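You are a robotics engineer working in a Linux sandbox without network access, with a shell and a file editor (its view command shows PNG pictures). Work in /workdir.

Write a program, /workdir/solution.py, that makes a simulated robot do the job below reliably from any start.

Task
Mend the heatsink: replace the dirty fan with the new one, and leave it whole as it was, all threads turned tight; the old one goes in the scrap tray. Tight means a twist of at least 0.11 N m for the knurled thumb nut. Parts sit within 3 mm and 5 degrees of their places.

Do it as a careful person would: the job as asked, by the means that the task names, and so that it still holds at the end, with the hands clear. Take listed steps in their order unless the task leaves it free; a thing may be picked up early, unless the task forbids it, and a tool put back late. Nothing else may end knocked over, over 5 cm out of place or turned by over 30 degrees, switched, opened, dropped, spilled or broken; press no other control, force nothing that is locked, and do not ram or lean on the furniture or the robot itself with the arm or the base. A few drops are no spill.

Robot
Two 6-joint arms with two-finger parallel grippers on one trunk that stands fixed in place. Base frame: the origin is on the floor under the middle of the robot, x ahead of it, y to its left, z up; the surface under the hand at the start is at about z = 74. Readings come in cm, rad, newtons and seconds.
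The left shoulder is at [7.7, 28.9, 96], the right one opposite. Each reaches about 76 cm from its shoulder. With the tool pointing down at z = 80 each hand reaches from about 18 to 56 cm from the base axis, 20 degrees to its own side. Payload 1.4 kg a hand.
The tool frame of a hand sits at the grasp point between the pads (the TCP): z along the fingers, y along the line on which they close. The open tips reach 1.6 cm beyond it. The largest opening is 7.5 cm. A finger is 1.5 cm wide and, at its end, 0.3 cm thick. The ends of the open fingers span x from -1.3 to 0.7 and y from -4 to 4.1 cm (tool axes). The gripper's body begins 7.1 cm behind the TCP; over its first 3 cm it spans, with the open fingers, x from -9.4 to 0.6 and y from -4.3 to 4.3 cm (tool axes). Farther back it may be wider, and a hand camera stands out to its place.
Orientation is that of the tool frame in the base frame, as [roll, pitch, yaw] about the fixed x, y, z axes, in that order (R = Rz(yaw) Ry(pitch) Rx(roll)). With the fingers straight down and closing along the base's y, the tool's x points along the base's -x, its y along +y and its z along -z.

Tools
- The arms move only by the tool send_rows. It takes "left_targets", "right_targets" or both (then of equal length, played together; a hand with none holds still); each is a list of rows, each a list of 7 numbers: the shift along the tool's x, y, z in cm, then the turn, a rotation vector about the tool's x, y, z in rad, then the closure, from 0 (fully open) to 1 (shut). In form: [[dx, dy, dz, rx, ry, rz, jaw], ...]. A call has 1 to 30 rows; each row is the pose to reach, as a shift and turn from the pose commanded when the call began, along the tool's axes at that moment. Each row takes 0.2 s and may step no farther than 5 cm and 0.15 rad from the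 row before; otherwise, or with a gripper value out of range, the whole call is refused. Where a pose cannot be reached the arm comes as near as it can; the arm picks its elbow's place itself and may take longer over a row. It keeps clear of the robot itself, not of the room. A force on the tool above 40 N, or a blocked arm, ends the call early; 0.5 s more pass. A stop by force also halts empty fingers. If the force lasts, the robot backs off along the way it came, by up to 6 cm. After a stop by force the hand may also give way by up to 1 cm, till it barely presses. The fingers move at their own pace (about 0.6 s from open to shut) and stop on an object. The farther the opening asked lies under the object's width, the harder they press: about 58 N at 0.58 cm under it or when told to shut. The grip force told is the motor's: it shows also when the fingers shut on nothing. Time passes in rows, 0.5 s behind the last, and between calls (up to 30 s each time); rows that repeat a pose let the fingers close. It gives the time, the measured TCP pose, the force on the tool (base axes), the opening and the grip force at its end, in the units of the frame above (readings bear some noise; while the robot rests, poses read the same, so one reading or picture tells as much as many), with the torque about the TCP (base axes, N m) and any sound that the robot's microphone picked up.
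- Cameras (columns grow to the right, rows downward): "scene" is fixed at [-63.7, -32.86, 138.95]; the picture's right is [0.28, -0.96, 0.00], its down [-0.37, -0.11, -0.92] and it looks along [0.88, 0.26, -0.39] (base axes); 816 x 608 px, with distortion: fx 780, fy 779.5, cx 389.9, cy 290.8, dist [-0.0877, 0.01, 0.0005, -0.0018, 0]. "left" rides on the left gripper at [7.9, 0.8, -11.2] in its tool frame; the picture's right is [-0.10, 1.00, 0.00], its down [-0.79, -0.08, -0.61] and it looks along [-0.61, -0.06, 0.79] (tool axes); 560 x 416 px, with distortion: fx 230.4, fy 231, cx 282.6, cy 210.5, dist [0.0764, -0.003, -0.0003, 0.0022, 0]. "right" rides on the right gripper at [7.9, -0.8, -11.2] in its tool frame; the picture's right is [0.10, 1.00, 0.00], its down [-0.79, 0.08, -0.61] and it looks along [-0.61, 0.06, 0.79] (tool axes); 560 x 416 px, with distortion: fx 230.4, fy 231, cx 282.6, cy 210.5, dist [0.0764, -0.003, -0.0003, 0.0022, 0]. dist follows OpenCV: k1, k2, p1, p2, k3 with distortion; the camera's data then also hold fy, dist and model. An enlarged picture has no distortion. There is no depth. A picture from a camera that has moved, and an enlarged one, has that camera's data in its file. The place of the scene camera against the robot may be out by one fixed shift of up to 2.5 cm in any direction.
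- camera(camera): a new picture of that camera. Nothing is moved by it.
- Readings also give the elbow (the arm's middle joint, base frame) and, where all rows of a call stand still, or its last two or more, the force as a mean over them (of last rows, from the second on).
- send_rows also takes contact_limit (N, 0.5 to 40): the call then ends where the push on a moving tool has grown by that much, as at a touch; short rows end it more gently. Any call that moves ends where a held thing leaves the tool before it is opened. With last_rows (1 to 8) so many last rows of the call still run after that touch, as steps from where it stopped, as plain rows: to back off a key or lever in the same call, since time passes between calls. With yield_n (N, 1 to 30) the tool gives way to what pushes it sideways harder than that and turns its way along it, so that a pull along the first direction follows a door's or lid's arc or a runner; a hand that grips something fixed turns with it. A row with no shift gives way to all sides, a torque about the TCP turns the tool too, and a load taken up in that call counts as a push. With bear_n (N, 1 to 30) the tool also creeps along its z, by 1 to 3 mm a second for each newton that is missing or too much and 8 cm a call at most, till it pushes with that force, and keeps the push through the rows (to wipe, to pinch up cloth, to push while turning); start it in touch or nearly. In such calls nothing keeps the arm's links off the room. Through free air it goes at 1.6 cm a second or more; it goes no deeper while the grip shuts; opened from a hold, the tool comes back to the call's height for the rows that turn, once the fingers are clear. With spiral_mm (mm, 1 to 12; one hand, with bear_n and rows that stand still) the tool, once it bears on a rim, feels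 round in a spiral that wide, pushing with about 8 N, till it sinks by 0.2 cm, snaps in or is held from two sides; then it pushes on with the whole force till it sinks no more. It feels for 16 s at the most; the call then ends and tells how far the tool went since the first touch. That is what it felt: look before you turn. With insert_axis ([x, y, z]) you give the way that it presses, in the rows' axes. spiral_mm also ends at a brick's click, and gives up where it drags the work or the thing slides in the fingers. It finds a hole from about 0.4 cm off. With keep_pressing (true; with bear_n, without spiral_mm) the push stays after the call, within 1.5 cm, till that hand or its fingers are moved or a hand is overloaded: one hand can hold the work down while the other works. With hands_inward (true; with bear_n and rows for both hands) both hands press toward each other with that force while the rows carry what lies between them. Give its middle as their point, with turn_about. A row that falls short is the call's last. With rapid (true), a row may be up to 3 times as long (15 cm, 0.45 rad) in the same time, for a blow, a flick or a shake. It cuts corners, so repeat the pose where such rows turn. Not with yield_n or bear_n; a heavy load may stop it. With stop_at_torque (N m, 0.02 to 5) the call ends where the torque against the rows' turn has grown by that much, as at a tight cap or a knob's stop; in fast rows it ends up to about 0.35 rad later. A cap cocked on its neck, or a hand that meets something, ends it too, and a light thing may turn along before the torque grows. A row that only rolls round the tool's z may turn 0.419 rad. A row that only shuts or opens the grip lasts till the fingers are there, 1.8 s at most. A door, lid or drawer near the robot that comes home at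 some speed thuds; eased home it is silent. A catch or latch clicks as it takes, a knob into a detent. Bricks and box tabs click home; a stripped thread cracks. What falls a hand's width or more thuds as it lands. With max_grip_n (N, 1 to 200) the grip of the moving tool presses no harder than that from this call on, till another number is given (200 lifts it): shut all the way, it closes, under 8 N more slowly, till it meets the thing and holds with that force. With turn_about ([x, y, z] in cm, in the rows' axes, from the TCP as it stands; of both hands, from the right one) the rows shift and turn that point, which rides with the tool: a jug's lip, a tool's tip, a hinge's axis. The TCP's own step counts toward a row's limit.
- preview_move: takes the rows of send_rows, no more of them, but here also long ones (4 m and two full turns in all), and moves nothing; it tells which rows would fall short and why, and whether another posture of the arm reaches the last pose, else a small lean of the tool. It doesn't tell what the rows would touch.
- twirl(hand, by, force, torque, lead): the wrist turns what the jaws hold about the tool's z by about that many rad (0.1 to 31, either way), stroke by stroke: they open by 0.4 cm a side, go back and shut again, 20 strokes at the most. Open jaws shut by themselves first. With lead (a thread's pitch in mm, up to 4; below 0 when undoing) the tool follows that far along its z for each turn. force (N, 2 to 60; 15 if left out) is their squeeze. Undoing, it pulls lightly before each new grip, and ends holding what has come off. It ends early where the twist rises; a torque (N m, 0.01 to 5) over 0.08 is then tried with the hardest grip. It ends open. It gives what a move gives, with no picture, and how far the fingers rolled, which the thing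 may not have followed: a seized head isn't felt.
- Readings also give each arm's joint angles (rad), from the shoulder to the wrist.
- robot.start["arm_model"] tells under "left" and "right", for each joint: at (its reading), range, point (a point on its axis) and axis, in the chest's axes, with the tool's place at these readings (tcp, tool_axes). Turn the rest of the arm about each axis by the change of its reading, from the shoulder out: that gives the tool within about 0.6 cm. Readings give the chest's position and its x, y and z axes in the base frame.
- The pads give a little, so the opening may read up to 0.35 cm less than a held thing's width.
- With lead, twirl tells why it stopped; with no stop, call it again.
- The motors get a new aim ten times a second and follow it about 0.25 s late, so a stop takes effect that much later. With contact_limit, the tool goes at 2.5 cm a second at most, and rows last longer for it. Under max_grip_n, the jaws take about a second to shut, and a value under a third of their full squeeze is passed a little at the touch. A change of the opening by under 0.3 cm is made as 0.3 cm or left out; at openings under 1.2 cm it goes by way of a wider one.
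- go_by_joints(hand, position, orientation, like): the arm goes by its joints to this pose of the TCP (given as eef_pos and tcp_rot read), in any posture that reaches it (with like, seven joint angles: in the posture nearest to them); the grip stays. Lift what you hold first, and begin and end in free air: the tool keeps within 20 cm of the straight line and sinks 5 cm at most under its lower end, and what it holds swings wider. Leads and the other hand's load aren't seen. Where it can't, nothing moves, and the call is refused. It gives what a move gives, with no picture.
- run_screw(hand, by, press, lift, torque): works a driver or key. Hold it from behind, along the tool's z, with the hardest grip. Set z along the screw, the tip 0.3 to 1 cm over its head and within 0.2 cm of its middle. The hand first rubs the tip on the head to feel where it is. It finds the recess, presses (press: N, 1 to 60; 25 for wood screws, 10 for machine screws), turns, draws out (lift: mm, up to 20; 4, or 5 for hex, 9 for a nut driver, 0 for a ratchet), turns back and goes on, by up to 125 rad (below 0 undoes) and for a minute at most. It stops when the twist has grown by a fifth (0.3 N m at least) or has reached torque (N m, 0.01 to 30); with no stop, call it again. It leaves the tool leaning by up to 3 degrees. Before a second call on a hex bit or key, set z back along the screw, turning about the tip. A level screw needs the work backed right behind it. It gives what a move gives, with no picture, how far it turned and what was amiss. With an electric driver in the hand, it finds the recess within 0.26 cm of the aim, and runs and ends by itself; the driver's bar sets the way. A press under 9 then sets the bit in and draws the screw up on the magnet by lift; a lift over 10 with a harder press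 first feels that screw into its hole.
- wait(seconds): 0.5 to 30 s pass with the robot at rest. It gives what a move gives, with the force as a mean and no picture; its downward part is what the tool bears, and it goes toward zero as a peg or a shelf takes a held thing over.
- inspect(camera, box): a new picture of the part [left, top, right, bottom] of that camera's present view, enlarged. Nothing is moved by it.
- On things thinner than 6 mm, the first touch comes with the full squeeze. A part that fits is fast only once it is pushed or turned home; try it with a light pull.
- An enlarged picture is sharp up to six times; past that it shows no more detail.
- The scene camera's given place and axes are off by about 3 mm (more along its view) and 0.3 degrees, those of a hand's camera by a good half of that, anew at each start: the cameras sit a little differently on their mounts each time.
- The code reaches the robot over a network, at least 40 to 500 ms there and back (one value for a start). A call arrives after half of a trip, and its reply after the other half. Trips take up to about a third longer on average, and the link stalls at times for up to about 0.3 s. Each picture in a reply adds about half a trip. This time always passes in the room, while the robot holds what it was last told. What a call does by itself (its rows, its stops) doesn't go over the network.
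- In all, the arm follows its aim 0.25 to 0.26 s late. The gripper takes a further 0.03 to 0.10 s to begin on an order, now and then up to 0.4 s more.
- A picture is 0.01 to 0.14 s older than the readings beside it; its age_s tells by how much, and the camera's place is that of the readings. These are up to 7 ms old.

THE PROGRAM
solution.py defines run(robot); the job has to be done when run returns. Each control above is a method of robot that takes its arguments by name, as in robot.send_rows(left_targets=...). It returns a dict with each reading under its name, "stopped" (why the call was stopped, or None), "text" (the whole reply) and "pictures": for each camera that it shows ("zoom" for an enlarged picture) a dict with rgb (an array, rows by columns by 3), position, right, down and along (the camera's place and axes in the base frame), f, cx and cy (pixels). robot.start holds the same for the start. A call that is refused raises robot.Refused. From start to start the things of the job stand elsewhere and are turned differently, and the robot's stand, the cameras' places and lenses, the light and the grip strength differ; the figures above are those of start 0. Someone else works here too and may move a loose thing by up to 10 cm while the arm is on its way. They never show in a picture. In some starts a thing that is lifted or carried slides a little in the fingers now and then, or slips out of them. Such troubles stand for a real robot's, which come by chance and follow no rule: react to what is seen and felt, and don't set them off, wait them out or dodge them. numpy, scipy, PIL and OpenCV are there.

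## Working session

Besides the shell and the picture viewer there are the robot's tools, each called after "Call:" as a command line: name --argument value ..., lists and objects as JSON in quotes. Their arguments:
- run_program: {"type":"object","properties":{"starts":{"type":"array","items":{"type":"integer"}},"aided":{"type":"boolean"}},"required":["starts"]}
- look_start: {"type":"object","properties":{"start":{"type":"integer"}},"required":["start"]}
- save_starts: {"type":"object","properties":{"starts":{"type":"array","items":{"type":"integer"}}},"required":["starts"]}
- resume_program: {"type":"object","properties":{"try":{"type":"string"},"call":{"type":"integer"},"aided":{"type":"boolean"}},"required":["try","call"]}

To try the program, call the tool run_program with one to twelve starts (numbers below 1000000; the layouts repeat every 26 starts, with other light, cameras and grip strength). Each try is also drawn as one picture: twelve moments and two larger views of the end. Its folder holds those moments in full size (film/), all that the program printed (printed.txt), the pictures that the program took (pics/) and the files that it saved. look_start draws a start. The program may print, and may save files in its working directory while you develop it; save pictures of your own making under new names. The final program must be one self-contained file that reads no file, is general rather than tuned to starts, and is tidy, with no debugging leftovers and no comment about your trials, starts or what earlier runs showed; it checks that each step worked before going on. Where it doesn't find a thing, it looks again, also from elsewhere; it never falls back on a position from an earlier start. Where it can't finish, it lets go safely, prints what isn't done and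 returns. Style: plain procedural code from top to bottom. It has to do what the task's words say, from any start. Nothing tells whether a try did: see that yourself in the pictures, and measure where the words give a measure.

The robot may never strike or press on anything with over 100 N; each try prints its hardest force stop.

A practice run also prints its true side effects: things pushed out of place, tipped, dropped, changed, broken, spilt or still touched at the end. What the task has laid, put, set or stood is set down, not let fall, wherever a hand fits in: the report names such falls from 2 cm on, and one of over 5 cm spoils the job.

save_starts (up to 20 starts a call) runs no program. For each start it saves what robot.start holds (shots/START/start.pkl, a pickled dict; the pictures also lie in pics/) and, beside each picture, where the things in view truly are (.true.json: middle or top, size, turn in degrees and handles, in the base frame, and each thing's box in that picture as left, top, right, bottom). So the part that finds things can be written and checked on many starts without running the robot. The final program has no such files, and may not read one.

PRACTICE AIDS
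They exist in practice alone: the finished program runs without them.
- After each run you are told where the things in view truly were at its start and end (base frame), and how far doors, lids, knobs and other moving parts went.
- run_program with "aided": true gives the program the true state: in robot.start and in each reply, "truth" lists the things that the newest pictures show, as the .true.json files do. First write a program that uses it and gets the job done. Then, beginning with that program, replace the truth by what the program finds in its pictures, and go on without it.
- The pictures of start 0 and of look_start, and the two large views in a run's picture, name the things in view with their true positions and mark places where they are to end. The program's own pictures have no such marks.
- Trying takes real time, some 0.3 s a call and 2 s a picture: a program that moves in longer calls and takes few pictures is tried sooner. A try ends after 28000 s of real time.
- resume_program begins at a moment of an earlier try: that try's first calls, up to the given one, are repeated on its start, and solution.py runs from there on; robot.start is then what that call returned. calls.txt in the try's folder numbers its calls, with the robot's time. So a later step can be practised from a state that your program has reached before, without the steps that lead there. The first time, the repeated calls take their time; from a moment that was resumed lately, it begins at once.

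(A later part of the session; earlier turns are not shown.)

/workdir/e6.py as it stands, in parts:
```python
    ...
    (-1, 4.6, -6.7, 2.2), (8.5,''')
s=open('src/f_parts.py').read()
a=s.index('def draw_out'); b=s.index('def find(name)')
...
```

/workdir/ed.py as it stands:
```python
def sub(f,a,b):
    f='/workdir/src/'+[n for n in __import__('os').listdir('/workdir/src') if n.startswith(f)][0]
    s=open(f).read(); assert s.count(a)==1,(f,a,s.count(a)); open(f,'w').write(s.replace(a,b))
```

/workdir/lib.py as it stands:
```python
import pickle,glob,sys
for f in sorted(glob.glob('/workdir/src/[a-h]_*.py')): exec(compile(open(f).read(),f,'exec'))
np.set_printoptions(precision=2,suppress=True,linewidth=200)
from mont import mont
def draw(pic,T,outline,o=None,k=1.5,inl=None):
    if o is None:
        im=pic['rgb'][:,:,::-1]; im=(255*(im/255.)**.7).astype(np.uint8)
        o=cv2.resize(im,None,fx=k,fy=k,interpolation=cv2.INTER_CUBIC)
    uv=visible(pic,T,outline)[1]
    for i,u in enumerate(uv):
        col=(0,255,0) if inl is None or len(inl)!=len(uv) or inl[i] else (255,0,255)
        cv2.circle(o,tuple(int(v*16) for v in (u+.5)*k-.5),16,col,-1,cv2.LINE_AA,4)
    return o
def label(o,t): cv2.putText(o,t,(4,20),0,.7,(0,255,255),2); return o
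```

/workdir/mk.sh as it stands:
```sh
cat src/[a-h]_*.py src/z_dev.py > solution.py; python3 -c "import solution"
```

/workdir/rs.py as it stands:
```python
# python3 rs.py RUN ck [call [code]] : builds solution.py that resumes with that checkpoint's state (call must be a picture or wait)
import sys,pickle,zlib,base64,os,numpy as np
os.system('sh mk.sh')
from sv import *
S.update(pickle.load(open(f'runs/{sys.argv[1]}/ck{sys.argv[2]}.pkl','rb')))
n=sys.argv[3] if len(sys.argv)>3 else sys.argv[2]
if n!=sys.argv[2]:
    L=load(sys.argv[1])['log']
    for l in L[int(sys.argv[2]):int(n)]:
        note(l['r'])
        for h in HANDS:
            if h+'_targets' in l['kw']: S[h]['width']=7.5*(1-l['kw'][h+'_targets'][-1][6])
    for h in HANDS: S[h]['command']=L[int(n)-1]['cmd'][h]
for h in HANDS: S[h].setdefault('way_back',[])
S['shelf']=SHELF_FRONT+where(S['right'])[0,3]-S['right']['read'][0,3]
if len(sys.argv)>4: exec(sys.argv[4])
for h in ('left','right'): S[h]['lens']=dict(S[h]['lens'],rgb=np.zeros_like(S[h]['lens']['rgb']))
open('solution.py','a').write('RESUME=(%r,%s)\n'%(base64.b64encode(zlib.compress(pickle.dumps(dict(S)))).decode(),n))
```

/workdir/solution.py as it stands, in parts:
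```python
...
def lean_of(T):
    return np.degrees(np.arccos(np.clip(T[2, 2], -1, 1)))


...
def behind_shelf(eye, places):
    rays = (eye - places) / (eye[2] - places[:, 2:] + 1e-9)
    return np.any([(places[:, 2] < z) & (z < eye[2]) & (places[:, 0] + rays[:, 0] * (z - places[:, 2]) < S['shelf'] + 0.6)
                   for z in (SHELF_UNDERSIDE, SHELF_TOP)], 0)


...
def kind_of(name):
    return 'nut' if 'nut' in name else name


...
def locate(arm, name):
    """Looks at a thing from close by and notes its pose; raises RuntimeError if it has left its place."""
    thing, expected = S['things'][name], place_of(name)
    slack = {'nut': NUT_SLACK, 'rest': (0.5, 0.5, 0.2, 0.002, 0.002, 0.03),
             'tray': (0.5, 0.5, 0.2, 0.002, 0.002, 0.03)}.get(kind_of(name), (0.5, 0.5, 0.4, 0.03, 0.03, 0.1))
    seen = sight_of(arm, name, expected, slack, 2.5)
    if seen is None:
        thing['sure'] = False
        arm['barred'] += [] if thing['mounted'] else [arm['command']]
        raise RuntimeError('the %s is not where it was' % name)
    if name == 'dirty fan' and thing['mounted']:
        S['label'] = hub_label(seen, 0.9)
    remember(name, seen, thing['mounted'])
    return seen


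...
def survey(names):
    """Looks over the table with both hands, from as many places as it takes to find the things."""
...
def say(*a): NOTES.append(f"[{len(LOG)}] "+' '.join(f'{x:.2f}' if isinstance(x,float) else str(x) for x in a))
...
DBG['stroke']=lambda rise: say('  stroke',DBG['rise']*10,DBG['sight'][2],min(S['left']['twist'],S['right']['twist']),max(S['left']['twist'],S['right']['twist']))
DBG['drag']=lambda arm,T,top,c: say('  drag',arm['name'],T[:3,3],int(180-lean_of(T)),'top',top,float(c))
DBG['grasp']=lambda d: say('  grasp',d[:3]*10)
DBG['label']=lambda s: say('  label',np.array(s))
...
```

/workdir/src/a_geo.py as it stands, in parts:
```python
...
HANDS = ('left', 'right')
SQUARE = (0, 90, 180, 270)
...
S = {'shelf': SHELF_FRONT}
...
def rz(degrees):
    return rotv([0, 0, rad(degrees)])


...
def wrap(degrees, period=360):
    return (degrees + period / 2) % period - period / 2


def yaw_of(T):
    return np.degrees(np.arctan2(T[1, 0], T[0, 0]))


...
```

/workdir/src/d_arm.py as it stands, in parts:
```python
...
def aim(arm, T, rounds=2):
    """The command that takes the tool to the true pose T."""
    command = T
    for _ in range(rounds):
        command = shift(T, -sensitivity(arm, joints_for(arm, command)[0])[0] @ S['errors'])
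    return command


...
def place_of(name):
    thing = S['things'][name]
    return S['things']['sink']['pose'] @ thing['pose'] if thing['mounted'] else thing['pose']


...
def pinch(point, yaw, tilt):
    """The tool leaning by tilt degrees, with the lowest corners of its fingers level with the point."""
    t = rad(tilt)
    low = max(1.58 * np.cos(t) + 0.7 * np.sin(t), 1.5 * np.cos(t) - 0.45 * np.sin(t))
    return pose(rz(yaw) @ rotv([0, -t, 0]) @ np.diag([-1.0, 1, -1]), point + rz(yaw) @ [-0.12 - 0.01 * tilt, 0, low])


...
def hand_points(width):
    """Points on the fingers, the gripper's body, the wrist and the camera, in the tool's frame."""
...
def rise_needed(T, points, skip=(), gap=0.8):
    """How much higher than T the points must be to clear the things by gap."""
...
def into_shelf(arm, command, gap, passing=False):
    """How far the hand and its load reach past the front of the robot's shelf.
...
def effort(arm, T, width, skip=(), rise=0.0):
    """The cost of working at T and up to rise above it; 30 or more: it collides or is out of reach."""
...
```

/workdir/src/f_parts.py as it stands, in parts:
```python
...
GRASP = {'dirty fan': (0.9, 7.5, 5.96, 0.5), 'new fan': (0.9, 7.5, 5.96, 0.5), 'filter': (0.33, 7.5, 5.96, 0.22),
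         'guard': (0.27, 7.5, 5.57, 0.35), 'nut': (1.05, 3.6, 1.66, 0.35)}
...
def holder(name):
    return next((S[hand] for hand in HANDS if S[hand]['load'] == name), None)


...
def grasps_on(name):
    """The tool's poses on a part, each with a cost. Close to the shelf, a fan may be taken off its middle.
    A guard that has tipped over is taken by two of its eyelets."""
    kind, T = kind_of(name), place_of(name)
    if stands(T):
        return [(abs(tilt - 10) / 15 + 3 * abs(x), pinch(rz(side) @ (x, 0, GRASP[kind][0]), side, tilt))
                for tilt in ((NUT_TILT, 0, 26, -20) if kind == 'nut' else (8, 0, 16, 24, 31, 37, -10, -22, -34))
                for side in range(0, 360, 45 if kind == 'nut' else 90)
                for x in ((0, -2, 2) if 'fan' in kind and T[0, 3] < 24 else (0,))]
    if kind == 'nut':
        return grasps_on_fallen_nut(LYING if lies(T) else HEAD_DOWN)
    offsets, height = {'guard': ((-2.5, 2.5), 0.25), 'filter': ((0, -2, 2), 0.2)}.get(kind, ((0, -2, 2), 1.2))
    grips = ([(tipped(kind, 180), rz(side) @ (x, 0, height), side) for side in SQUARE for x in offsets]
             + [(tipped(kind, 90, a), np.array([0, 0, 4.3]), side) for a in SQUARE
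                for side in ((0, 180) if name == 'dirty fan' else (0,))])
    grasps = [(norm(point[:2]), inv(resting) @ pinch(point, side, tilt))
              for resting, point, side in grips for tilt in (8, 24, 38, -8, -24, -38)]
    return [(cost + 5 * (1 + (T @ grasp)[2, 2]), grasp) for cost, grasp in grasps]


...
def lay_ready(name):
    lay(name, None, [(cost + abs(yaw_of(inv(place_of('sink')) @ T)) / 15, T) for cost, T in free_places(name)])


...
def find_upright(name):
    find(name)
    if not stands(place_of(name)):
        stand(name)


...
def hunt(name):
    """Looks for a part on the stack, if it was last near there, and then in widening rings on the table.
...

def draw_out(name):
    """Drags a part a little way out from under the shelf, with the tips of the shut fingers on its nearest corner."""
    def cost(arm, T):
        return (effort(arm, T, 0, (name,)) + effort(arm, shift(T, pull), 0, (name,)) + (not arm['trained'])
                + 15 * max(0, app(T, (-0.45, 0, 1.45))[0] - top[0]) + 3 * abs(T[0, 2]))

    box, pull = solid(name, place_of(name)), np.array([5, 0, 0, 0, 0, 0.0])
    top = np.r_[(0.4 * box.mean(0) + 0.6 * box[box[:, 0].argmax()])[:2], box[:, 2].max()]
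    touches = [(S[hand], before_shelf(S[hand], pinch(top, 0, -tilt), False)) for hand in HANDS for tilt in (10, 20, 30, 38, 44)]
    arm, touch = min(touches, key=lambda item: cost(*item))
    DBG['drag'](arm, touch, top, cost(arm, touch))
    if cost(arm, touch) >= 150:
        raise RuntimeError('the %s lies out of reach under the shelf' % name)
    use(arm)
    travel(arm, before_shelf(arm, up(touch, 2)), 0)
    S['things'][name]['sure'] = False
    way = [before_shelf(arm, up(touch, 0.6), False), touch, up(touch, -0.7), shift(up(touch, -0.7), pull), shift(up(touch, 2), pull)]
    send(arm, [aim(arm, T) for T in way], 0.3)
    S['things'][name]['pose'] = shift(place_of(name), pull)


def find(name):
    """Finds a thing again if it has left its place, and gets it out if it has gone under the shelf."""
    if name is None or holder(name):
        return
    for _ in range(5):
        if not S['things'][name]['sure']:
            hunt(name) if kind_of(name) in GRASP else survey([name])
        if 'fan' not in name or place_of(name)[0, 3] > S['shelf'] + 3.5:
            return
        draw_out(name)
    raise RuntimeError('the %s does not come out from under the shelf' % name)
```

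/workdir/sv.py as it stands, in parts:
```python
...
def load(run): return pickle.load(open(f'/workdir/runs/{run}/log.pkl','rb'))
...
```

```bash
cd /workdir; cat runs/063_start338/notes.txt | cut -c1-220; ls runs/063_start338; cat runs/063_start338/printed.txt | head
```

```text
[310] STEP mount the new fan 0 None
[315]   hunt new fan 0.75 [ 11.89 -11.69  74.18] 0
[315]   drag right [ 15.32 -13.35  78.23] 30 top [ 13.83 -13.35  76.7 ] 27.28
[326]   hunt new fan 0.81 [ 11.77 -11.68  74.11] 0
[326]   drag right [ 15.29 -13.33  78.15] 30 top [ 13.71 -13.33  76.63] 28.82
[338]   hunt new fan 0.83 [ 11.74 -11.62  74.11] 0
[338]   drag right [ 15.29 -13.28  78.16] 30 top [ 13.67 -13.28  76.63] 29.38
[350]   hunt new fan 0.83 [ 11.67 -11.59  74.13] 0
[350]   drag right [ 15.3  -13.25  78.18] 30 top [ 13.6  -13.25  76.66] 30.58
[362]   hunt new fan 0.83 [ 11.66 -11.65  74.1 ] 0
[362] CRASH Traceback (most recent call last):
  File "solution.py", line 1861, in run
    try: _run(robot)
         ~~~~^^^^^^^
  File "solution.py", line 1796, in run
    attempt(*steps[0][1:])
    ~~~~~~~^^^^^^^^^^^^^^^
  File "solution.py", line 1754, in attempt
    return step(*arguments)
  File "solution.py", line 1870, in mount
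    _mount(name)
    ~~~~~~^^^^^^
  File "solution.py", line 1231, in mount
    find_upright(name)
    ~~~~~~~~~~~~^^^^^^
  File "solution.py", line 1372, in find_upright
    find(name)
    ~~~~^^^^^^
  File "solution.py", line 1526, in find
    draw_out(name)
    ~~~~~~~~^^^^^^
  File "solution.py", line 1874, in draw_out
    if S['nd']>4: raise SystemError('stop')
                  ^^^^^^^^^^^^^^^^^^^^^^^^^
SystemError: stop

[362] END 105.89 22.83
calls.txt
ck310.pkl
film
film.png
log.pkl
notes.txt
pics
printed.txt
solution.py
CRASH SystemError('stop')
```

```bash
cd /workdir; cat calls.py sv.py; python3 calls.py 063_start338 310 345 | cut -c1-230
```

```text
from sv import *
L=load(sys.argv[1])['log']
for i in range(int(sys.argv[2]),int(sys.argv[3])+1):
    l=L[i-1]; r=l['r']; kw=l['kw']
    h='left' if 'left_targets' in kw or kw.get('hand')=='left' else 'right' if 'right_targets' in kw or kw.get('hand')=='right' else None
    if h: print(i,l['name'],h,len(kw.get(h+'_targets',[])),'pos',r[h+'_eef_pos'],'cmd',l['cmd'][h][:3,3],'j',np.array(r[h+'_joint angles']),'o',r[h+'_opening'],'F',r[h+'_wrist_force'],r['stopped'] or '',[(k[:22],v) for k,v in r.items() if 'reach' in k or 'sound' in k] or '')
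    else: print(i,l['name'],kw)
# python3 sv.py RUN cols call[:k] ...   draws the logged sights
from lib import *
def load(run): return pickle.load(open(f'/workdir/runs/{run}/log.pkl','rb'))
def big(p): return dict(p,rgb=cv2.imdecode(p['jpg'],1),free=cv2.imdecode(p['free'],0).astype(np.float32))
if __name__=='__main__':
    ims=[]
    for a in sys.argv[2:]:
        if '_' in a: L=load(a)['log']; run=a; continue
        for s in L[int(a)-1].get('sights',[]):
            p=big(s['pic']); f=OUTLINE[kind_of(s['name'])] if 'E' not in s else (lambda eye:s['E'].astype(float)); fit(p,s['T'],f,[1e-4]*6,(1.5,))
            o=draw(p,s['T'],f,inl=DBG.get('inl'),k=1); o[p['free']<.5]//=2; ims.append(label(o,f"{run[:3]} {a} {s['name']} {s['share']:.2f}"))
    mont(ims,'m1.png',int(sys.argv[1]))Traceback (most recent call last):
  File "/workdir/calls.py", line 4, in <module>
    l=L[i-1]; r=l['r']; kw=l['kw']
                           ~^^^^^^
KeyError: 'kw'
```

```bash
cd /workdir; python3 calls.py 063_start338 311 330 | cut -c1-230; cat runs/063_start338/calls.txt | sed -n 308,330p | cut -c1-200
```

```text
311 send_rows right 8 pos [18.69, -9.13, 86.83] cmd [18.57 -8.64 79.89] j [0.75 0.35 0.   1.99 1.07 1.33 0.67] o 7.49 F [-0.5, 0.5, -0.6]  
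312 send_rows right 27 pos [28.44, -37.39, 101.73] cmd [18.7  -9.02 87.15] j [-0.26 -0.    0.    1.68  1.43  1.59 -0.25] o 7.49 F [0.1, 0.0, 0.0]  
313 send_rows left 30 pos [22.25, -1.26, 86.65] cmd [ 28.29  37.29 101.64] j [ 0.81  0.27  0.    2.11  0.55  0.72 -1.36] o 7.45 F [-1.7, 1.2, 0.3]  
314 inspect {'camera': 'left', 'box': [165, 0, 392, 178]}
315 inspect {'camera': 'left', 'box': [219, 70, 349, 173]}
316 send_rows left 1 pos [22.23, -1.15, 87.02] cmd [22.18 -1.33 86.5 ] j [ 0.81  0.26  0.    2.1   0.58  0.72 -1.36] o 7.45 F [0.9, -0.3, -0.5]  
317 send_rows left 30 pos [28.31, 37.21, 101.59] cmd [22.29 -1.24 87.22] j [-0.26 -0.03  0.    1.71  1.4   1.58 -0.24] o 7.45 F [-0.9, -0.3, -1.7]  
318 send_rows right 26 pos [18.75, -12.51, 79.95] cmd [ 28.49 -37.37 101.65] j [0.62 0.56 0.   2.09 0.88 1.29 0.56] o 0.0 F [0.4, -1.1, 1.2]  
319 send_rows right 30 pos [21.18, -12.33, 77.19] cmd [ 18.71 -12.48  79.87] j [0.57 0.7  0.   2.   0.85 1.3  0.52] o 0.0 F [-1.2, -0.5, 0.5]  
320 send_rows right 11 pos [21.42, -12.47, 79.66] cmd [ 21.25 -12.49  77.12] j [0.57 0.64 0.   1.98 0.94 1.3  0.51] o 0.0 F [2.5, 1.2, -1.5]  
321 send_rows right 1 pos [21.32, -12.46, 80.51] cmd [ 21.57 -12.53  79.85] j [0.57 0.61 0.   1.98 0.97 1.3  0.51] o 0.0 F [0.6, 0.5, 0.0]  
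322 send_rows right 25 pos [28.39, -37.4, 101.57] cmd [ 21.39 -12.45  80.65] j [-0.26  0.    0.    1.68  1.43  1.59 -0.24] o 0.0 F [1.0, -1.3, 0.0]  
323 send_rows left 30 pos [24.27, -4.35, 89.14] cmd [ 28.29  37.29 101.64] j [ 0.9   0.29  0.    1.92  0.62  0.92 -1.17] o 7.45 F [1.1, -1.8, -0.2]  
324 send_rows left 2 pos [24.2, -4.28, 89.05] cmd [24.11 -4.27 88.76] j [ 0.9   0.29  0.    1.92  0.62  0.92 -1.17] o 7.45 F [0.1, -0.1, -0.2]  
325 inspect {'camera': 'left', 'box': [160, 0, 391, 189]}
326 inspect {'camera': 'left', 'box': [185, 73, 311, 186]}
327 send_rows left 1 pos [24.07, -4.15, 89.16] cmd [24.11 -4.27 88.76] j [ 0.9   0.29  0.    1.92  0.63  0.92 -1.17] o 7.45 F [0.0, -0.3, -1.0]  
328 send_rows left 30 pos [28.34, 37.26, 101.62] cmd [24.18 -4.29 89.5 ] j [-0.26 -0.03  0.    1.7   1.41  1.58 -0.24] o 7.45 F [-0.6, -1.2, 0.2]  
329 send_rows left 2 pos [28.33, 37.25, 101.63] cmd [ 28.28  37.29 101.64] j [-0.26 -0.03  0.    1.7   1.41  1.58 -0.24] o 7.45 F [-1.2, -0.7, -0.2]  
330 send_rows right 26 pos [18.83, -12.53, 79.81] cmd [ 28.49 -37.37 101.65] j [0.62 0.57 0.   2.09 0.88 1.29 0.55] o 0.0 F [-0.2, -0.4, 1.0]  
308 678.9 s send_rows
309 685.3 s send_rows
310 685.5 s inspect
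311 688.5 s send_rows
312 694.6 s send_rows
313 701.5 s send_rows
314 701.7 s inspect
315 703.9 s inspect
316 706.8 s send_rows
317 713.5 s send_rows
318 719.6 s send_rows
319 726.3 s send_rows
320 729.3 s send_rows
321 730.8 s send_rows
322 736.5 s send_rows
323 743.5 s send_rows
324 744.7 s send_rows
325 744.9 s inspect
326 747.2 s inspect
327 749.9 s send_rows
328 756.7 s send_rows
329 758.0 s send_rows
330 764.0 s send_rows
```

View /workdir/runs/063_start338/film.png

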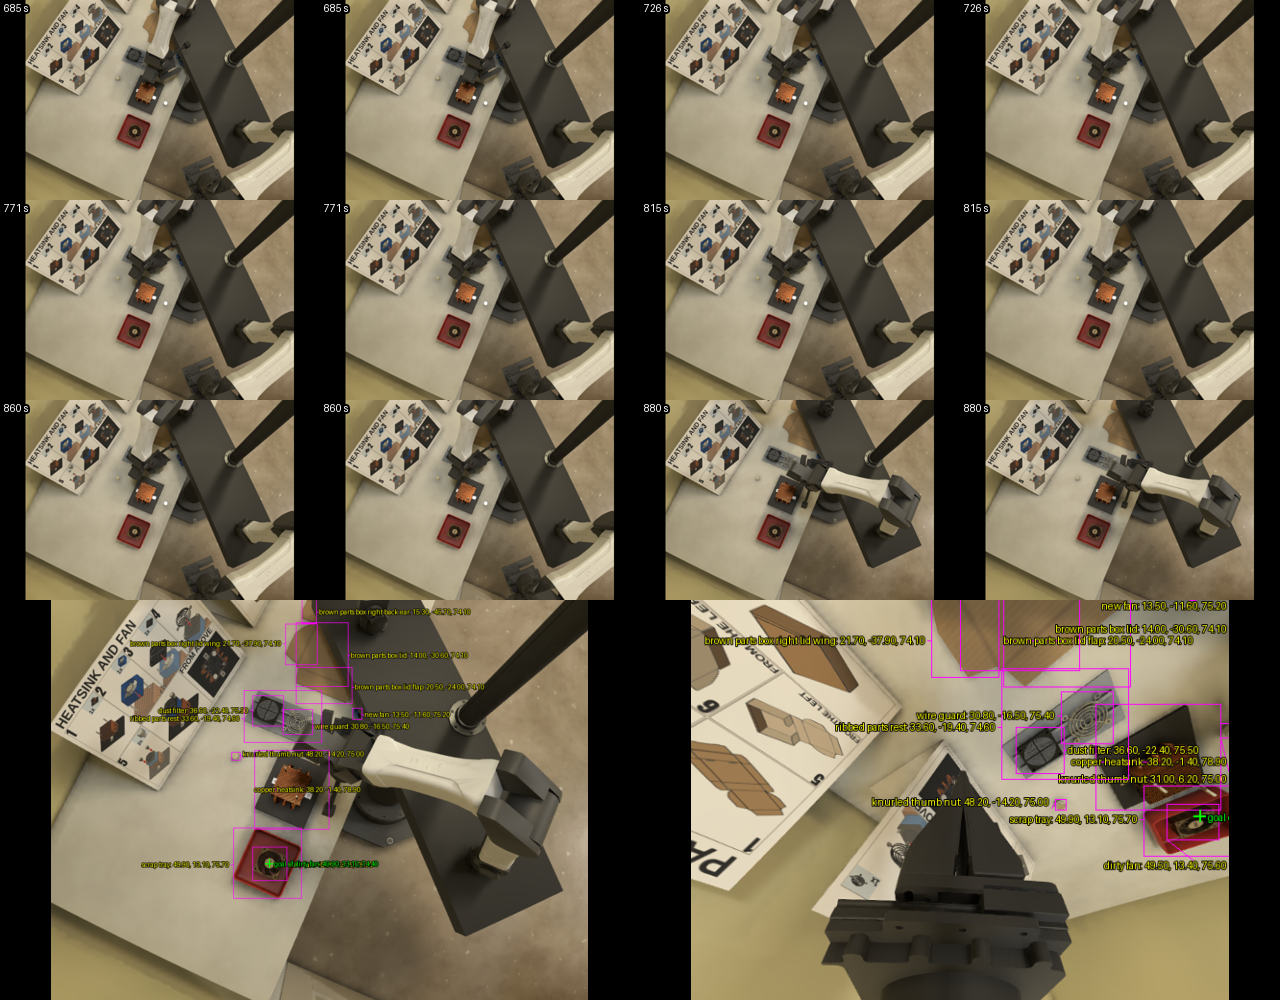

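```bash
cd /workdir; cat ed.py lib.py | head -40; cat > t35.py <<'E'
from sv import *
S.update(pickle.load(open('runs/063_start338/ck310.pkl','rb')))
L=load('063_start338')['log']
T=L[314]['sights'][-1]['T']; print(T, yaw_of(T), S['shelf'])
name='new fan'
S['things'][name].update(pose=T,sure=True)
for k,t in S['things'].items(): print(k,place_of(k)[:3,3],int(yaw_of(place_of(k))))
for hand in HANDS:
  arm=S[hand]
  for h in (0.9,0.5):
    for tilt in (-10,-22,-28,-34,-40):
      row=[]
      for x in (0,1,2,2.5):
        side=min(SQUARE,key=lambda a:abs(wrap(yaw_of(T)+a)))
        G=T@pinch(rz(side)@(x,0,h),side,tilt)
        c=aim(arm,G,1)
        row.append('%5.1f (%.1f %.1f)'%(effort(arm,G,7.5,(name,None),3.5),into_shelf(arm,c,0),rise_needed(G,hand_points(7.5),(name,))))
      print(hand,h,tilt,*row, c[:3,3])
E
sh mk.sh; python3 t35.py
```

```text
def sub(f,a,b):
    f='/workdir/src/'+[n for n in __import__('os').listdir('/workdir/src') if n.startswith(f)][0]
    s=open(f).read(); assert s.count(a)==1,(f,a,s.count(a)); open(f,'w').write(s.replace(a,b))
import pickle,glob,sys
for f in sorted(glob.glob('/workdir/src/[a-h]_*.py')): exec(compile(open(f).read(),f,'exec'))
np.set_printoptions(precision=2,suppress=True,linewidth=200)
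from mont import mont
def draw(pic,T,outline,o=None,k=1.5,inl=None):
    if o is None:
        im=pic['rgb'][:,:,::-1]; im=(255*(im/255.)**.7).astype(np.uint8)
        o=cv2.resize(im,None,fx=k,fy=k,interpolation=cv2.INTER_CUBIC)
    uv=visible(pic,T,outline)[1]
    for i,u in enumerate(uv):
        col=(0,255,0) if inl is None or len(inl)!=len(uv) or inl[i] else (255,0,255)
        cv2.circle(o,tuple(int(v*16) for v in (u+.5)*k-.5),16,col,-1,cv2.LINE_AA,4)
    return o
def label(o,t): cv2.putText(o,t,(4,20),0,.7,(0,255,255),2); return o
[[  1.    -0.07   0.    11.89]
 [  0.07   1.     0.   -11.69]
 [ -0.    -0.     1.    74.18]
 [  0.     0.     0.     1.  ]] 4.183862571246394 14.841578402824105
dirty fan [47.89 13.25 74.37] 44
filter [ 35.   -22.55  75.25] 44
guard [ 29.25 -16.43  75.02] 45
first nut [ 46.55 -14.29  73.93] 142
second nut [29.52  6.33 73.98] -175
sink [36.63 -1.46 74.  ] 44
rest [ 32.03 -19.63  74.01] 44
tray [47.83 13.37 73.82] 44
new fan [ 11.89 -11.69  74.18] 4
left 0.9 -10 105.0 (4.7 0.0)  90.3 (3.7 0.0)  75.5 (2.7 0.0)  68.2 (2.1 0.0) [ 14.98 -13.28  76.81]
left 0.9 -22  94.6 (3.8 0.0)  79.9 (2.8 0.0)  65.2 (1.7 0.0)  57.9 (1.2 0.0) [ 15.13 -13.09  76.65]
left 0.9 -28  89.7 (3.3 0.0)  75.0 (2.3 0.0)  60.4 (1.3 0.0)  53.1 (0.8 0.0) [ 15.17 -12.98  76.55]
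left 0.9 -34  88.8 (2.9 0.4)  80.4 (1.9 1.0)  65.8 (0.8 1.0)  58.5 (0.3 1.0) [ 15.21 -12.86  76.42]
left 0.9 -40  95.2 (2.4 1.6)  86.8 (1.3 2.3)  72.2 (0.3 2.3)  67.0 (0.0 2.3) [ 15.22 -12.74  76.29]
left 0.5 -10 124.3 (4.7 0.0) 110.3 (3.7 0.0)  96.2 (2.7 0.0)  89.0 (2.2 0.0) [ 14.98 -13.28  76.41]
left 0.5 -22  94.3 (3.7 0.0)  79.5 (2.7 0.0)  64.8 (1.7 0.0)  57.5 (1.2 0.0) [ 15.12 -13.09  76.25]
left 0.5 -28  88.8 (3.3 0.0)  76.5 (2.2 0.2)  61.9 (1.2 0.2)  54.6 (0.7 0.2) [ 15.17 -12.98  76.15]
left 0.5 -34  91.1 (2.7 0.8)  82.7 (1.7 1.4)  68.1 (0.7 1.4)  60.8 (0.1 1.4) [ 15.2  -12.87  76.02]
left 0.5 -40  96.6 (2.1 2.0)  88.2 (1.1 2.7)  73.6 (0.0 2.7)  71.0 (0.0 2.7) [ 15.22 -12.74  75.89]
right 0.9 -10  95.5 (4.0 0.0)  80.7 (3.0 0.0)  65.9 (2.0 0.0)  58.5 (1.5 0.0) [ 15.55 -10.12  76.62]
right 0.9 -22  85.9 (3.2 0.0)  71.2 (2.2 0.0)  56.6 (1.1 0.0)  49.3 (0.6 0.0) [ 15.63 -10.32  76.4 ]
right 0.9 -28  81.6 (2.8 0.0)  67.0 (1.8 0.0)  52.4 (0.7 0.0)  45.1 (0.2 0.0) [ 15.65 -10.41  76.27]
right 0.9 -34  81.1 (2.3 0.4)  72.8 (1.3 1.0)  58.3 (0.3 1.0)  53.1 (0.0 1.0) [ 15.64 -10.5   76.14]
right 0.9 -40  88.0 (1.8 1.6)  79.7 (0.8 2.3)  67.2 (0.0 2.3)  65.0 (0.0 2.3) [ 15.62 -10.59  76.  ]
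right 0.5 -10 118.1 (4.1 0.0) 103.6 (3.0 0.0)  89.2 (2.0 0.0)  82.0 (1.5 0.0) [ 15.54 -10.12  76.21]
right 0.5 -22  85.6 (3.1 0.0)  71.0 (2.1 0.0)  56.3 (1.1 0.0)  49.0 (0.6 0.0) [ 15.63 -10.31  75.99]
right 0.5 -28  80.7 (2.7 0.0)  68.4 (1.7 0.2)  53.9 (0.6 0.2)  46.6 (0.1 0.2) [ 15.64 -10.41  75.86]
right 0.5 -34  83.4 (2.2 0.8)  75.1 (1.1 1.4)  60.5 (0.1 1.4)  57.1 (0.0 1.4) [ 15.64 -10.5   75.73]
right 0.5 -40  89.1 (1.5 2.0)  80.8 (0.5 2.7)  71.2 (0.0 2.7)  69.0 (0.0 2.7) [ 15.62 -10.59  75.59]
```

```bash
cd /workdir; python3 - <<'E'
from ed import sub
s=open('src/f_parts.py').read()
a=s.index('def draw_out(name):')
s=s[:a]+'''def find(name):
    """Finds a thing again if it has left its place."""
    if name is None or holder(name) or S['things'][name]['sure']:
        return
    if kind_of(name) in GRASP:
        hunt(name)
    else:
        survey([name])
'''
open('src/f_parts.py','w').write(s)
sub('f',"(8, 0, 16, 24, 31, 37, -10, -22, -34))","(8, 0, 16, 24, 31, 37, -10, -22, -28, -34))")
sub('f',"for x in ((0, -2, 2) if 'fan' in kind and T[0, 3] < 24 else (0,))]","for x in ((0, -2, 2, -2.8, 2.8) if 'fan' in kind and T[0, 3] < 24 else (0,))]")
sub('f','''    find_upright(name)
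    if name == 'new fan' and not holder(name):
''','''    find_upright(name)
    if not holder(name) and place_of(name)[0, 3] < S['shelf'] + 3:
        lay_ready(name)
    if name == 'new fan' and not holder(name):
''')
sub('e','''        thing['sure'] = False
        arm['barred'] +=''','''        thing['sure'] = False
        if behind_shelf(S['picture']['camera'][:3, 3], expected[None, :3, 3]).all():
            return expected
        arm['barred'] +=''')
sub('e','''    """Looks at a thing from close by and notes its pose; raises RuntimeError if it has left its place."""''',
'''    """Looks at a thing from close by and notes its pose; raises RuntimeError if it has left its place.
    One that the shelf hides from here is taken to lie where it was last seen."""''')
sub('z','''DBG['drag']=lambda arm,T,top,c: say('  drag',arm['name'],T[:3,3],int(180-lean_of(T)),'top',top,float(c))\n''','')
E
python3 rs.py 059_start338 301 310 "S['things']['new fan']['sure']=False; S['things']['new fan']['pose'][0,3]=12" && cat stop.txt >> solution.py
```

```text
(no output)
```

Call:
resume_program --try "059_start338" --call 310

```text
start 338: the program ran to its end; ended at 935 s after 134 calls; force stops 0; side effects: none; picture: runs/064_start338/film.png
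truly, at the start (base frame, cm): new fan middle [20.5, -9.7, 75.2], turned -87.0 degrees; dust filter middle [38.2, -1.4, 82.6], turned -135.0 degrees; wire guard middle [38.2, -1.4, 83.4], turned -135.0 degrees; knurled thumb nut middle [38.2, 2.1, 84.1], turned -135.0 degrees; knurled thumb nut middle [38.2, -4.9, 84.1], turned -135.0 degrees; dirty fan middle [38.2, -1.4, 81.0], turned -135.0 degrees; cool scrap top [49.9, 13.1, 74.4], turned -135.0 degrees; copper heatsink middle [38.2, -1.4, 78.9], turned -135.0 degrees; ribbed parts rest middle [33.6, -19.4, 74.6], turned -135.0 degrees; brown parts box lid flap middle [20.5, -24.0, 74.1], turned to 0.0 degrees (shut 90.0, open 0.0); scrap tray middle [49.9, 13.1, 75.7], turned -135.0 degrees; brown parts box lid middle [14.0, -30.6, 74.1], turned to 0.0 degrees (shut 90.0, open 0.0); brown parts box right lid wing middle [21.7, -37.9, 74.1], turned to 0.0 degrees (shut 90.0, open 0.0); leaflet middle [58.7, -33.9, 87.3], turned -141.0 degrees
truly, at the end (base frame, cm): new fan middle [38.2, -1.4, 81.0], turned -135.0 degrees; dust filter middle [36.6, -22.4, 75.5], turned -135.0 degrees; knurled thumb nut middle [48.2, -14.2, 75.0], turned 150.0 degrees; knurled thumb nut middle [31.0, 6.2, 75.0], turned -165.0 degrees; dirty fan middle [49.5, 13.4, 75.6], turned -135.0 degrees; cool scrap top [49.9, 13.1, 74.4], turned -135.0 degrees; copper heatsink middle [38.2, -1.4, 78.9], turned -135.0 degrees; ribbed parts rest middle [33.6, -19.4, 74.6], turned -135.0 degrees; scrap tray middle [49.9, 13.1, 75.7], turned -135.0 degrees; brown parts box lid flap middle [20.5, -24.0, 74.1], turned to 0.0 degrees (shut 90.0, open 0.0); door lever middle [57.3, 58.9, 102.1], turned to -0.0 degrees (shut 0.0, open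 40.0); brown parts box lid middle [14.0, -30.6, 74.1], turned to 0.0 degrees (shut 90.0, open 0.0); brown parts box right lid wing middle [21.7, -37.9, 74.1], turned to 0.0 degrees (shut 90.0, open 0.0); leaflet middle [61.6, -37.5, 87.3], turned -134.0 degrees; door middle [36.9, 79.3, 99.9], turned to 0.0 degrees (shut 0.0, open 100.0)
truly, parts that move: brown parts box lid flap turns from 90 (shut) to 0 (open) degrees: 0 at the start, 0 to 0 on the way, 0 at the end; brown parts box lid turns from 90 (shut) to 0 (open) degrees: 0 at the start, 0 to 0 on the way, 0 at the end; brown parts box right lid wing turns from 90 (shut) to 0 (open) degrees: 0 at the start, 0 to 0 on the way, 0 at the end; door lever turns from 0 (shut) to 40 (open) degrees: -0 at the start, -0 to -0 on the way, -0 at the end; brown parts box right back ear turns from 90 (shut) to 0 (open) degrees: 0 at the start, 0 to 0 on the way, 0 at the end; door turns from 0 (shut) to 100 (open) degrees: 0 at the start, 0 to 0 on the way, 0 at the end; brown parts box right side turns from 90 (shut) to 0 (open) degrees: 0 at the start, 0 to 0 on the way, 0 at the end; brown parts box left lid wing turns from 90 (shut) to 0 (open) degrees: 0 at the start, 0 to 0 on the way, 0 at the end
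Trying again: the hand is held up
Trying again: the hand is held up
Trying again: the hand is held up
Trying again: the hand is held up
Trying again: the hand is held up
CRASH SystemError('stop')
```

```bash
cd /workdir; cat runs/064_start338/notes.txt | cut -c1-200 | head -70; python3 calls.py 064_start338 316 345 | cut -c1-200
```

```text
[310] STEP mount the new fan 0 None
[315]   hunt new fan 0.74 [ 11.88 -11.7   74.19] 0
[315]   plan new fan 24.91 right tilt 28 turn 48 goal [ 39. -34.  74.] 45
[319]   sight new fan  0.00 [0. 0. 0. 0. 0. 0.]
[321]   sight new fan  0.00 [0. 0. 0. 0. 0. 0.]
[328]   grasp [ 0.78 -0.33  0.46]
[333]   sight new fan held 0.98 [ 1.4   2.27 -0.62 -0.12  0.12  0.2 ]
[337]   sight new fan  0.96 [ 6.69 -1.82  1.65 -0.63  0.21 -0.12]
[340]   sight new fan  0.95 [ 0.6   0.23 -0.76  0.21 -0.2   0.03]
[340]   label [0.09 0.98 0.08 0.37]
[340]   plan new fan 1.07 right tilt 7 turn -88 goal [0.  0.  5.8] 0
[340]   plan new fan 1.07 right tilt 7 turn -88 goal [0.  0.  5.8] 0
[342]   sight new fan  0.97 [-0.2   0.85 -0.45  0.01 -0.12  0.11]
[344]   sight new fan  0.97 [ 0.01  0.3  -0.48 -0.02  0.04  0.04]
[345] MISHAP the hand is held up @ mount mount fetch settle
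[350]   sight new fan  0.93 [-0.7  -1.86  0.44  0.01  0.16 -0.19]
[350]   label [0.97 0.08 0.37 0.09]
[350]   plan new fan 1.87 right tilt 24 turn -88 goal [0.  0.  5.8] 0
[350]   plan new fan 1.87 right tilt 24 turn -88 goal [0.  0.  5.8] 0
[352]   sight new fan  0.97 [ 0.55  0.88 -0.09 -0.02 -0.21  0.08]
[354]   sight new fan  0.95 [-0.04  0.91 -0.58  0.03  0.07  0.16]
[355] MISHAP the hand is held up @ mount mount fetch settle
[360]   sight new fan  0.94 [-0.1  -0.37  0.75  0.02  0.09 -0.2 ]
[360]   label [0.97 0.08 0.37 0.09]
[360]   plan new fan 2.27 right tilt 10 turn -88 goal [0.  0.  5.8] 0
[360]   plan new fan 2.27 right tilt 10 turn -88 goal [0.  0.  5.8] 0
[362]   sight new fan  0.94 [-0.52  0.31  0.23 -0.19  0.09  0.03]
[364]   sight new fan  0.97 [ 0.35 -0.11 -0.27 -0.03 -0.   -0.07]
[365] MISHAP the hand is held up @ mount mount fetch settle
[370]   sight new fan  0.94 [ 0.85  0.37  0.56  0.29 -0.2   0.06]
[370]   label [0.97 0.08 0.38 0.09]
[370]   plan new fan 3.46 right tilt 28 turn -87 goal [0.  0.  5.8] 0
[370]   plan new fan 3.46 right tilt 28 turn -87 goal [0.  0.  5.8] 0
[372]   sight new fan  0.95 [-0.89  0.03 -0.09 -0.27  0.15  0.04]
[374]   sight new fan  0.97 [-0.08 -0.24 -0.43 -0.02  0.1  -0.01]
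[375] MISHAP the hand is held up @ mount mount fetch settle
[380]   sight new fan  0.92 [ 0.37 -1.43  0.13  0.36 -0.27 -0.14]
[380]   label [0.97 0.08 0.36 0.09]
[380]   plan new fan 6.91 right tilt 34 turn 91 goal [0.  0.  5.8] 0
[380]   plan new fan 6.91 right tilt 34 turn 91 goal [0.  0.  5.8] 0
[382]   sight new fan  0.99 [-0.72  1.22  0.26 -0.27  0.    0.36]
[384]   sight new fan  0.97 [ 2.76  1.53 -0.67 -0.02  0.02 -0.15]
[385] MISHAP the hand is held up @ mount mount fetch settle
[389]   sight new fan  0.95 [4.8  2.99 0.57 0.01 0.11 0.67]
[389]   label [0.97 0.08 0.37 0.09]
[389]   plan new fan 20.40 right tilt 7 turn 1 goal [0.  0.  5.8] 180
[389]   plan new fan 20.40 right tilt 7 turn 1 goal [0.  0.  5.8] 180
[391]   sight new fan  0.98 [-0.19 -0.79 -0.45 -0.02 -0.15 -0.2 ]
[393]   sight new fan  0.95 [-0.02  0.37 -0.18 -0.02  0.06  0.03]
[398]   grasp [-2.35 -0.29  0.68]
[399]   plan new fan 3.69 right tilt 7 turn -101 goal [ 48.5 -22.   74. ] 90
[401]   sight new fan held 0.91 [-0.06 -0.35  0.98 -0.12 -0.16 -0.21]
[405]   sight new fan  0.96 [ 6.79 -5.1   0.74 -0.31  0.02  0.03]
[405]   plan new fan 0.68 right tilt 7 turn 1 goal [0.  0.  5.8] 0
[408]   sight new fan  0.97 [ 0.39  1.07 -0.37  0.11 -0.12  0.06]
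[410]   sight new fan  0.98 [ 0.25  0.27 -0.49  0.02  0.01  0.03]
[415]   grasp [-2.33  0.8   1.  ]
[420]   sight new fan held 0.88 [-0.34 -0.09  0.92 -0.24 -0.26  0.33]
[428]   sight new fan held 0.92 [-0.2   0.44 -0.42  0.11 -0.07 -0.03]
[428]   peck [ 0.84 -1.86  0.27] [-0.12 -0.23 -0.19] hover [ 0.36 -0.3  -0.77]
[431]   sight new fan held 0.93 [ 0.31 -0.63  0.1  -0.03  0.11  0.05]
[431]   peck [-0.32 -1.57  0.28] [-0.22 -0.49 -0.17] hover [ 0.36 -0.3  -0.77]
[434]   sight new fan held 0.93 [-0.32 -0.02  0.21  0.07 -0.05 -0.1 ]
[434]   peck [ 0.41 -1.75  0.21] [-0.21 -0.44 -0.01] hover [ 0.36 -0.3  -0.77]
[437]   sight new fan held 0.90 [ 0.49  0.23 -0.14 -0.02  0.03  0.07]
[437]   peck [ 0.11  0.49 -6.82] [-0.48 -0.26  0.17] hover [ 0.36 -0.3  -0.77]
[440]   sight new fan held 0.84 [-0.57 -0.15  0.49 -0.07  0.02 -0.04]
[440]   peck [  0.23  -0.67 -39.23] [-0.01 -0.13  0.23] hover [ 0.36 -0.3  -0.77]
[444]   sight new fan  0.87 [-0.07 -0.24  0.15 -0.24 -0.11  0.08]
[444] STEP mount the filter 190 None
316 send_rows left 1 pos [22.15, -1.1, 86.99] cmd [22.18 -1.33 86.5 ] j [ 0.81  0.26  0.    2.1   0.58  0.72 -1.36] o 7.45 F [0.5, 0.2, -0.4]  
317 send_rows left 30 pos [28.31, 37.24, 101.59] cmd [22.3  -1.27 87.28] j [-0.26 -0.03  0.    1.71  1.4   1.58 -0.24] o 7.45 F [-0.9, -0.4, -1.6]  
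318 send_rows right 27 pos [18.93, -10.29, 79.97] cmd [ 28.49 -37.37 101.65] j [0.7  0.59 0.   2.02 0.9  1.3  0.58] o 7.49 F [0.6, -0.6, 0.9]  
319 inspect {'camera': 'right', 'box': [205, 0, 387, 189]}
320 send_rows right 10 pos [16.51, -10.39, 77.08] cmd [ 18.94 -10.26  79.83] j [0.75 0.62 0.   2.13 0.74 1.28 0.62] o 7.49 F [1.1, -0.7, 1.2]  
321 inspect {'camera': 'right', 'box': [189, 0, 409, 234]}
322 send_rows right 4 pos [16.12, -10.52, 76.38] cmd [ 16.24 -10.35  76.92] j [0.76 0.64 0.   2.15 0.71 1.28 0.62] o 7.49 F [0.1, -0.3, 1.0]  
323 send_rows right 2 pos [16.1, -10.47, 76.37] cmd [ 15.95 -10.36  76.31] j [0.76 0.64 0.   2.15 0.71 1.28 0.63] o 7.49 F [0.5, 0.1, 1.3]  
324 send_rows right 2 pos [16.1, -10.47, 76.37] cmd [ 15.78 -10.22  76.26] j [0.76 0.64 0.   2.15 0.71 1.28 0.63] o 7.49 F [0.8, -2.0, 0.7]  
325 send_rows right 2 pos [16.1, -10.47, 76.37] cmd [ 15.63 -10.11  76.22] j [0.76 0.64 0.   2.15 0.71 1.28 0.63] o 7.49 F [-0.2, 0.1, 1.0]  
326 send_rows right 2 pos [16.1, -10.47, 76.37] cmd [ 15.48 -10.01  76.17] j [0.76 0.64 0.   2.15 0.71 1.28 0.63] o 7.49 F [-0.1, -0.6, 0.9]  
327 send_rows right 1 pos [16.1, -10.47, 76.37] cmd [15.33 -9.9  76.13] j [0.76 0.64 0.   2.15 0.71 1.28 0.63] o 7.49 F [-0.3, -0.5, 1.0]  
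328 send_rows right 1 pos [15.98, -10.37, 76.36] cmd [15.33 -9.9  76.37] j [0.76 0.64 0.   2.15 0.71 1.28 0.63] o 5.98 F [0.7, 0.3, 1.9]  
329 send_rows right 30 pos [23.16, -10.2, 78.3] cmd [15.33 -9.9  76.37] j [0.63 0.71 0.   1.87 0.93 1.33 0.51] o 5.98 F [-1.9, -0.5, 0.5]  
330 send_rows right 7 pos [24.85, -10.14, 78.68] cmd [22.45 -9.96 78.33] j [0.6  0.74 0.   1.79 0.98 1.35 0.48] o 5.98 F [-1.3, 0.0, -0.5]  
331 send_rows right 8 pos [25.44, -10.49, 86.04] cmd [24.12 -9.97 78.78] j [0.59 0.59 0.   1.7  1.22 1.37 0.48] o 5.98 F [2.7, 1.7, -2.5]  
332 send_rows right 25 pos [43.09, -31.58, 79.65] cmd [ 24.94 -10.31  86.43] j [ 0.15  1.02  0.    1.21  1.26  1.87 -0.56] o 5.98 F [-2.9, 0.2, 0.0]  
333 inspect {'camera': 'right', 'box': [198, 30, 390, 232]}
334 send_rows right 14 pos [43.11, -31.77, 76.45] cmd [ 42.54 -31.49  79.17] j [ 0.15  1.08  0.    1.22  1.18  1.87 -0.57] o 5.98 F [0.1, -0.5, 0.9]  
335 send_rows right 1 pos [43.05, -31.77, 76.6] cmd [ 42.41 -31.71  75.83] j [ 0.15  1.08  0.    1.22  1.19  1.87 -0.57] o 7.45 F [-2.6, 0.1, 0.8]  
336 send_rows right 6 pos [42.94, -31.82, 78.76] cmd [ 42.41 -31.71  75.83] j [ 0.14  1.04  0.    1.22  1.24  1.87 -0.57] o 7.45 F [5.8, 1.7, -2.4]  
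337 inspect {'camera': 'right', 'box': [208, 39, 394, 234]}
338 send_rows right 1 pos [43.64, -32.04, 79.76] cmd [ 42.41 -31.71  78.83] j [ 0.14  1.03  0.    1.18  1.27  1.87 -0.57] o 7.45 F [0.3, 0.6, -0.5]  
339 send_rows right 11 pos [41.69, -34.61, 84.8] cmd [ 42.94 -31.92  79.47] j [-0.12  0.55  0.    1.64  0.9   1.59  0.01] o 7.45 F [2.0, 0.3, -0.5]  
340 inspect {'camera': 'right', 'box': [199, 29, 379, 217]}
341 send_rows right 10 pos [41.93, -34.64, 80.74] cmd [ 41.24 -34.27  84.69] j [-0.07  0.49  0.    1.92  0.58  1.49 -0.84] o 7.45 F [0.7, -0.3, 0.2]  
342 inspect {'camera': 'right', 'box': [207, 51, 408, 233]}
343 send_rows right 8 pos [42.01, -34.57, 78.32] cmd [ 41.26 -34.25  80.25] j [-0.07  0.55  0.    1.94  0.51  1.49 -0.84] o 7.45 F [-0.6, 0.6, 2.2]  
344 inspect {'camera': 'right', 'box': [194, 61, 429, 257]}
345 send_rows right 4 pos [42.02, -34.53, 78.22] cmd [ 41.25 -34.15  77.28] j [-0.07  0.55  0.    1.94  0.5   1.49 -0.84] o 7.45 F [-0.8, 0.7, 7.2]  
```

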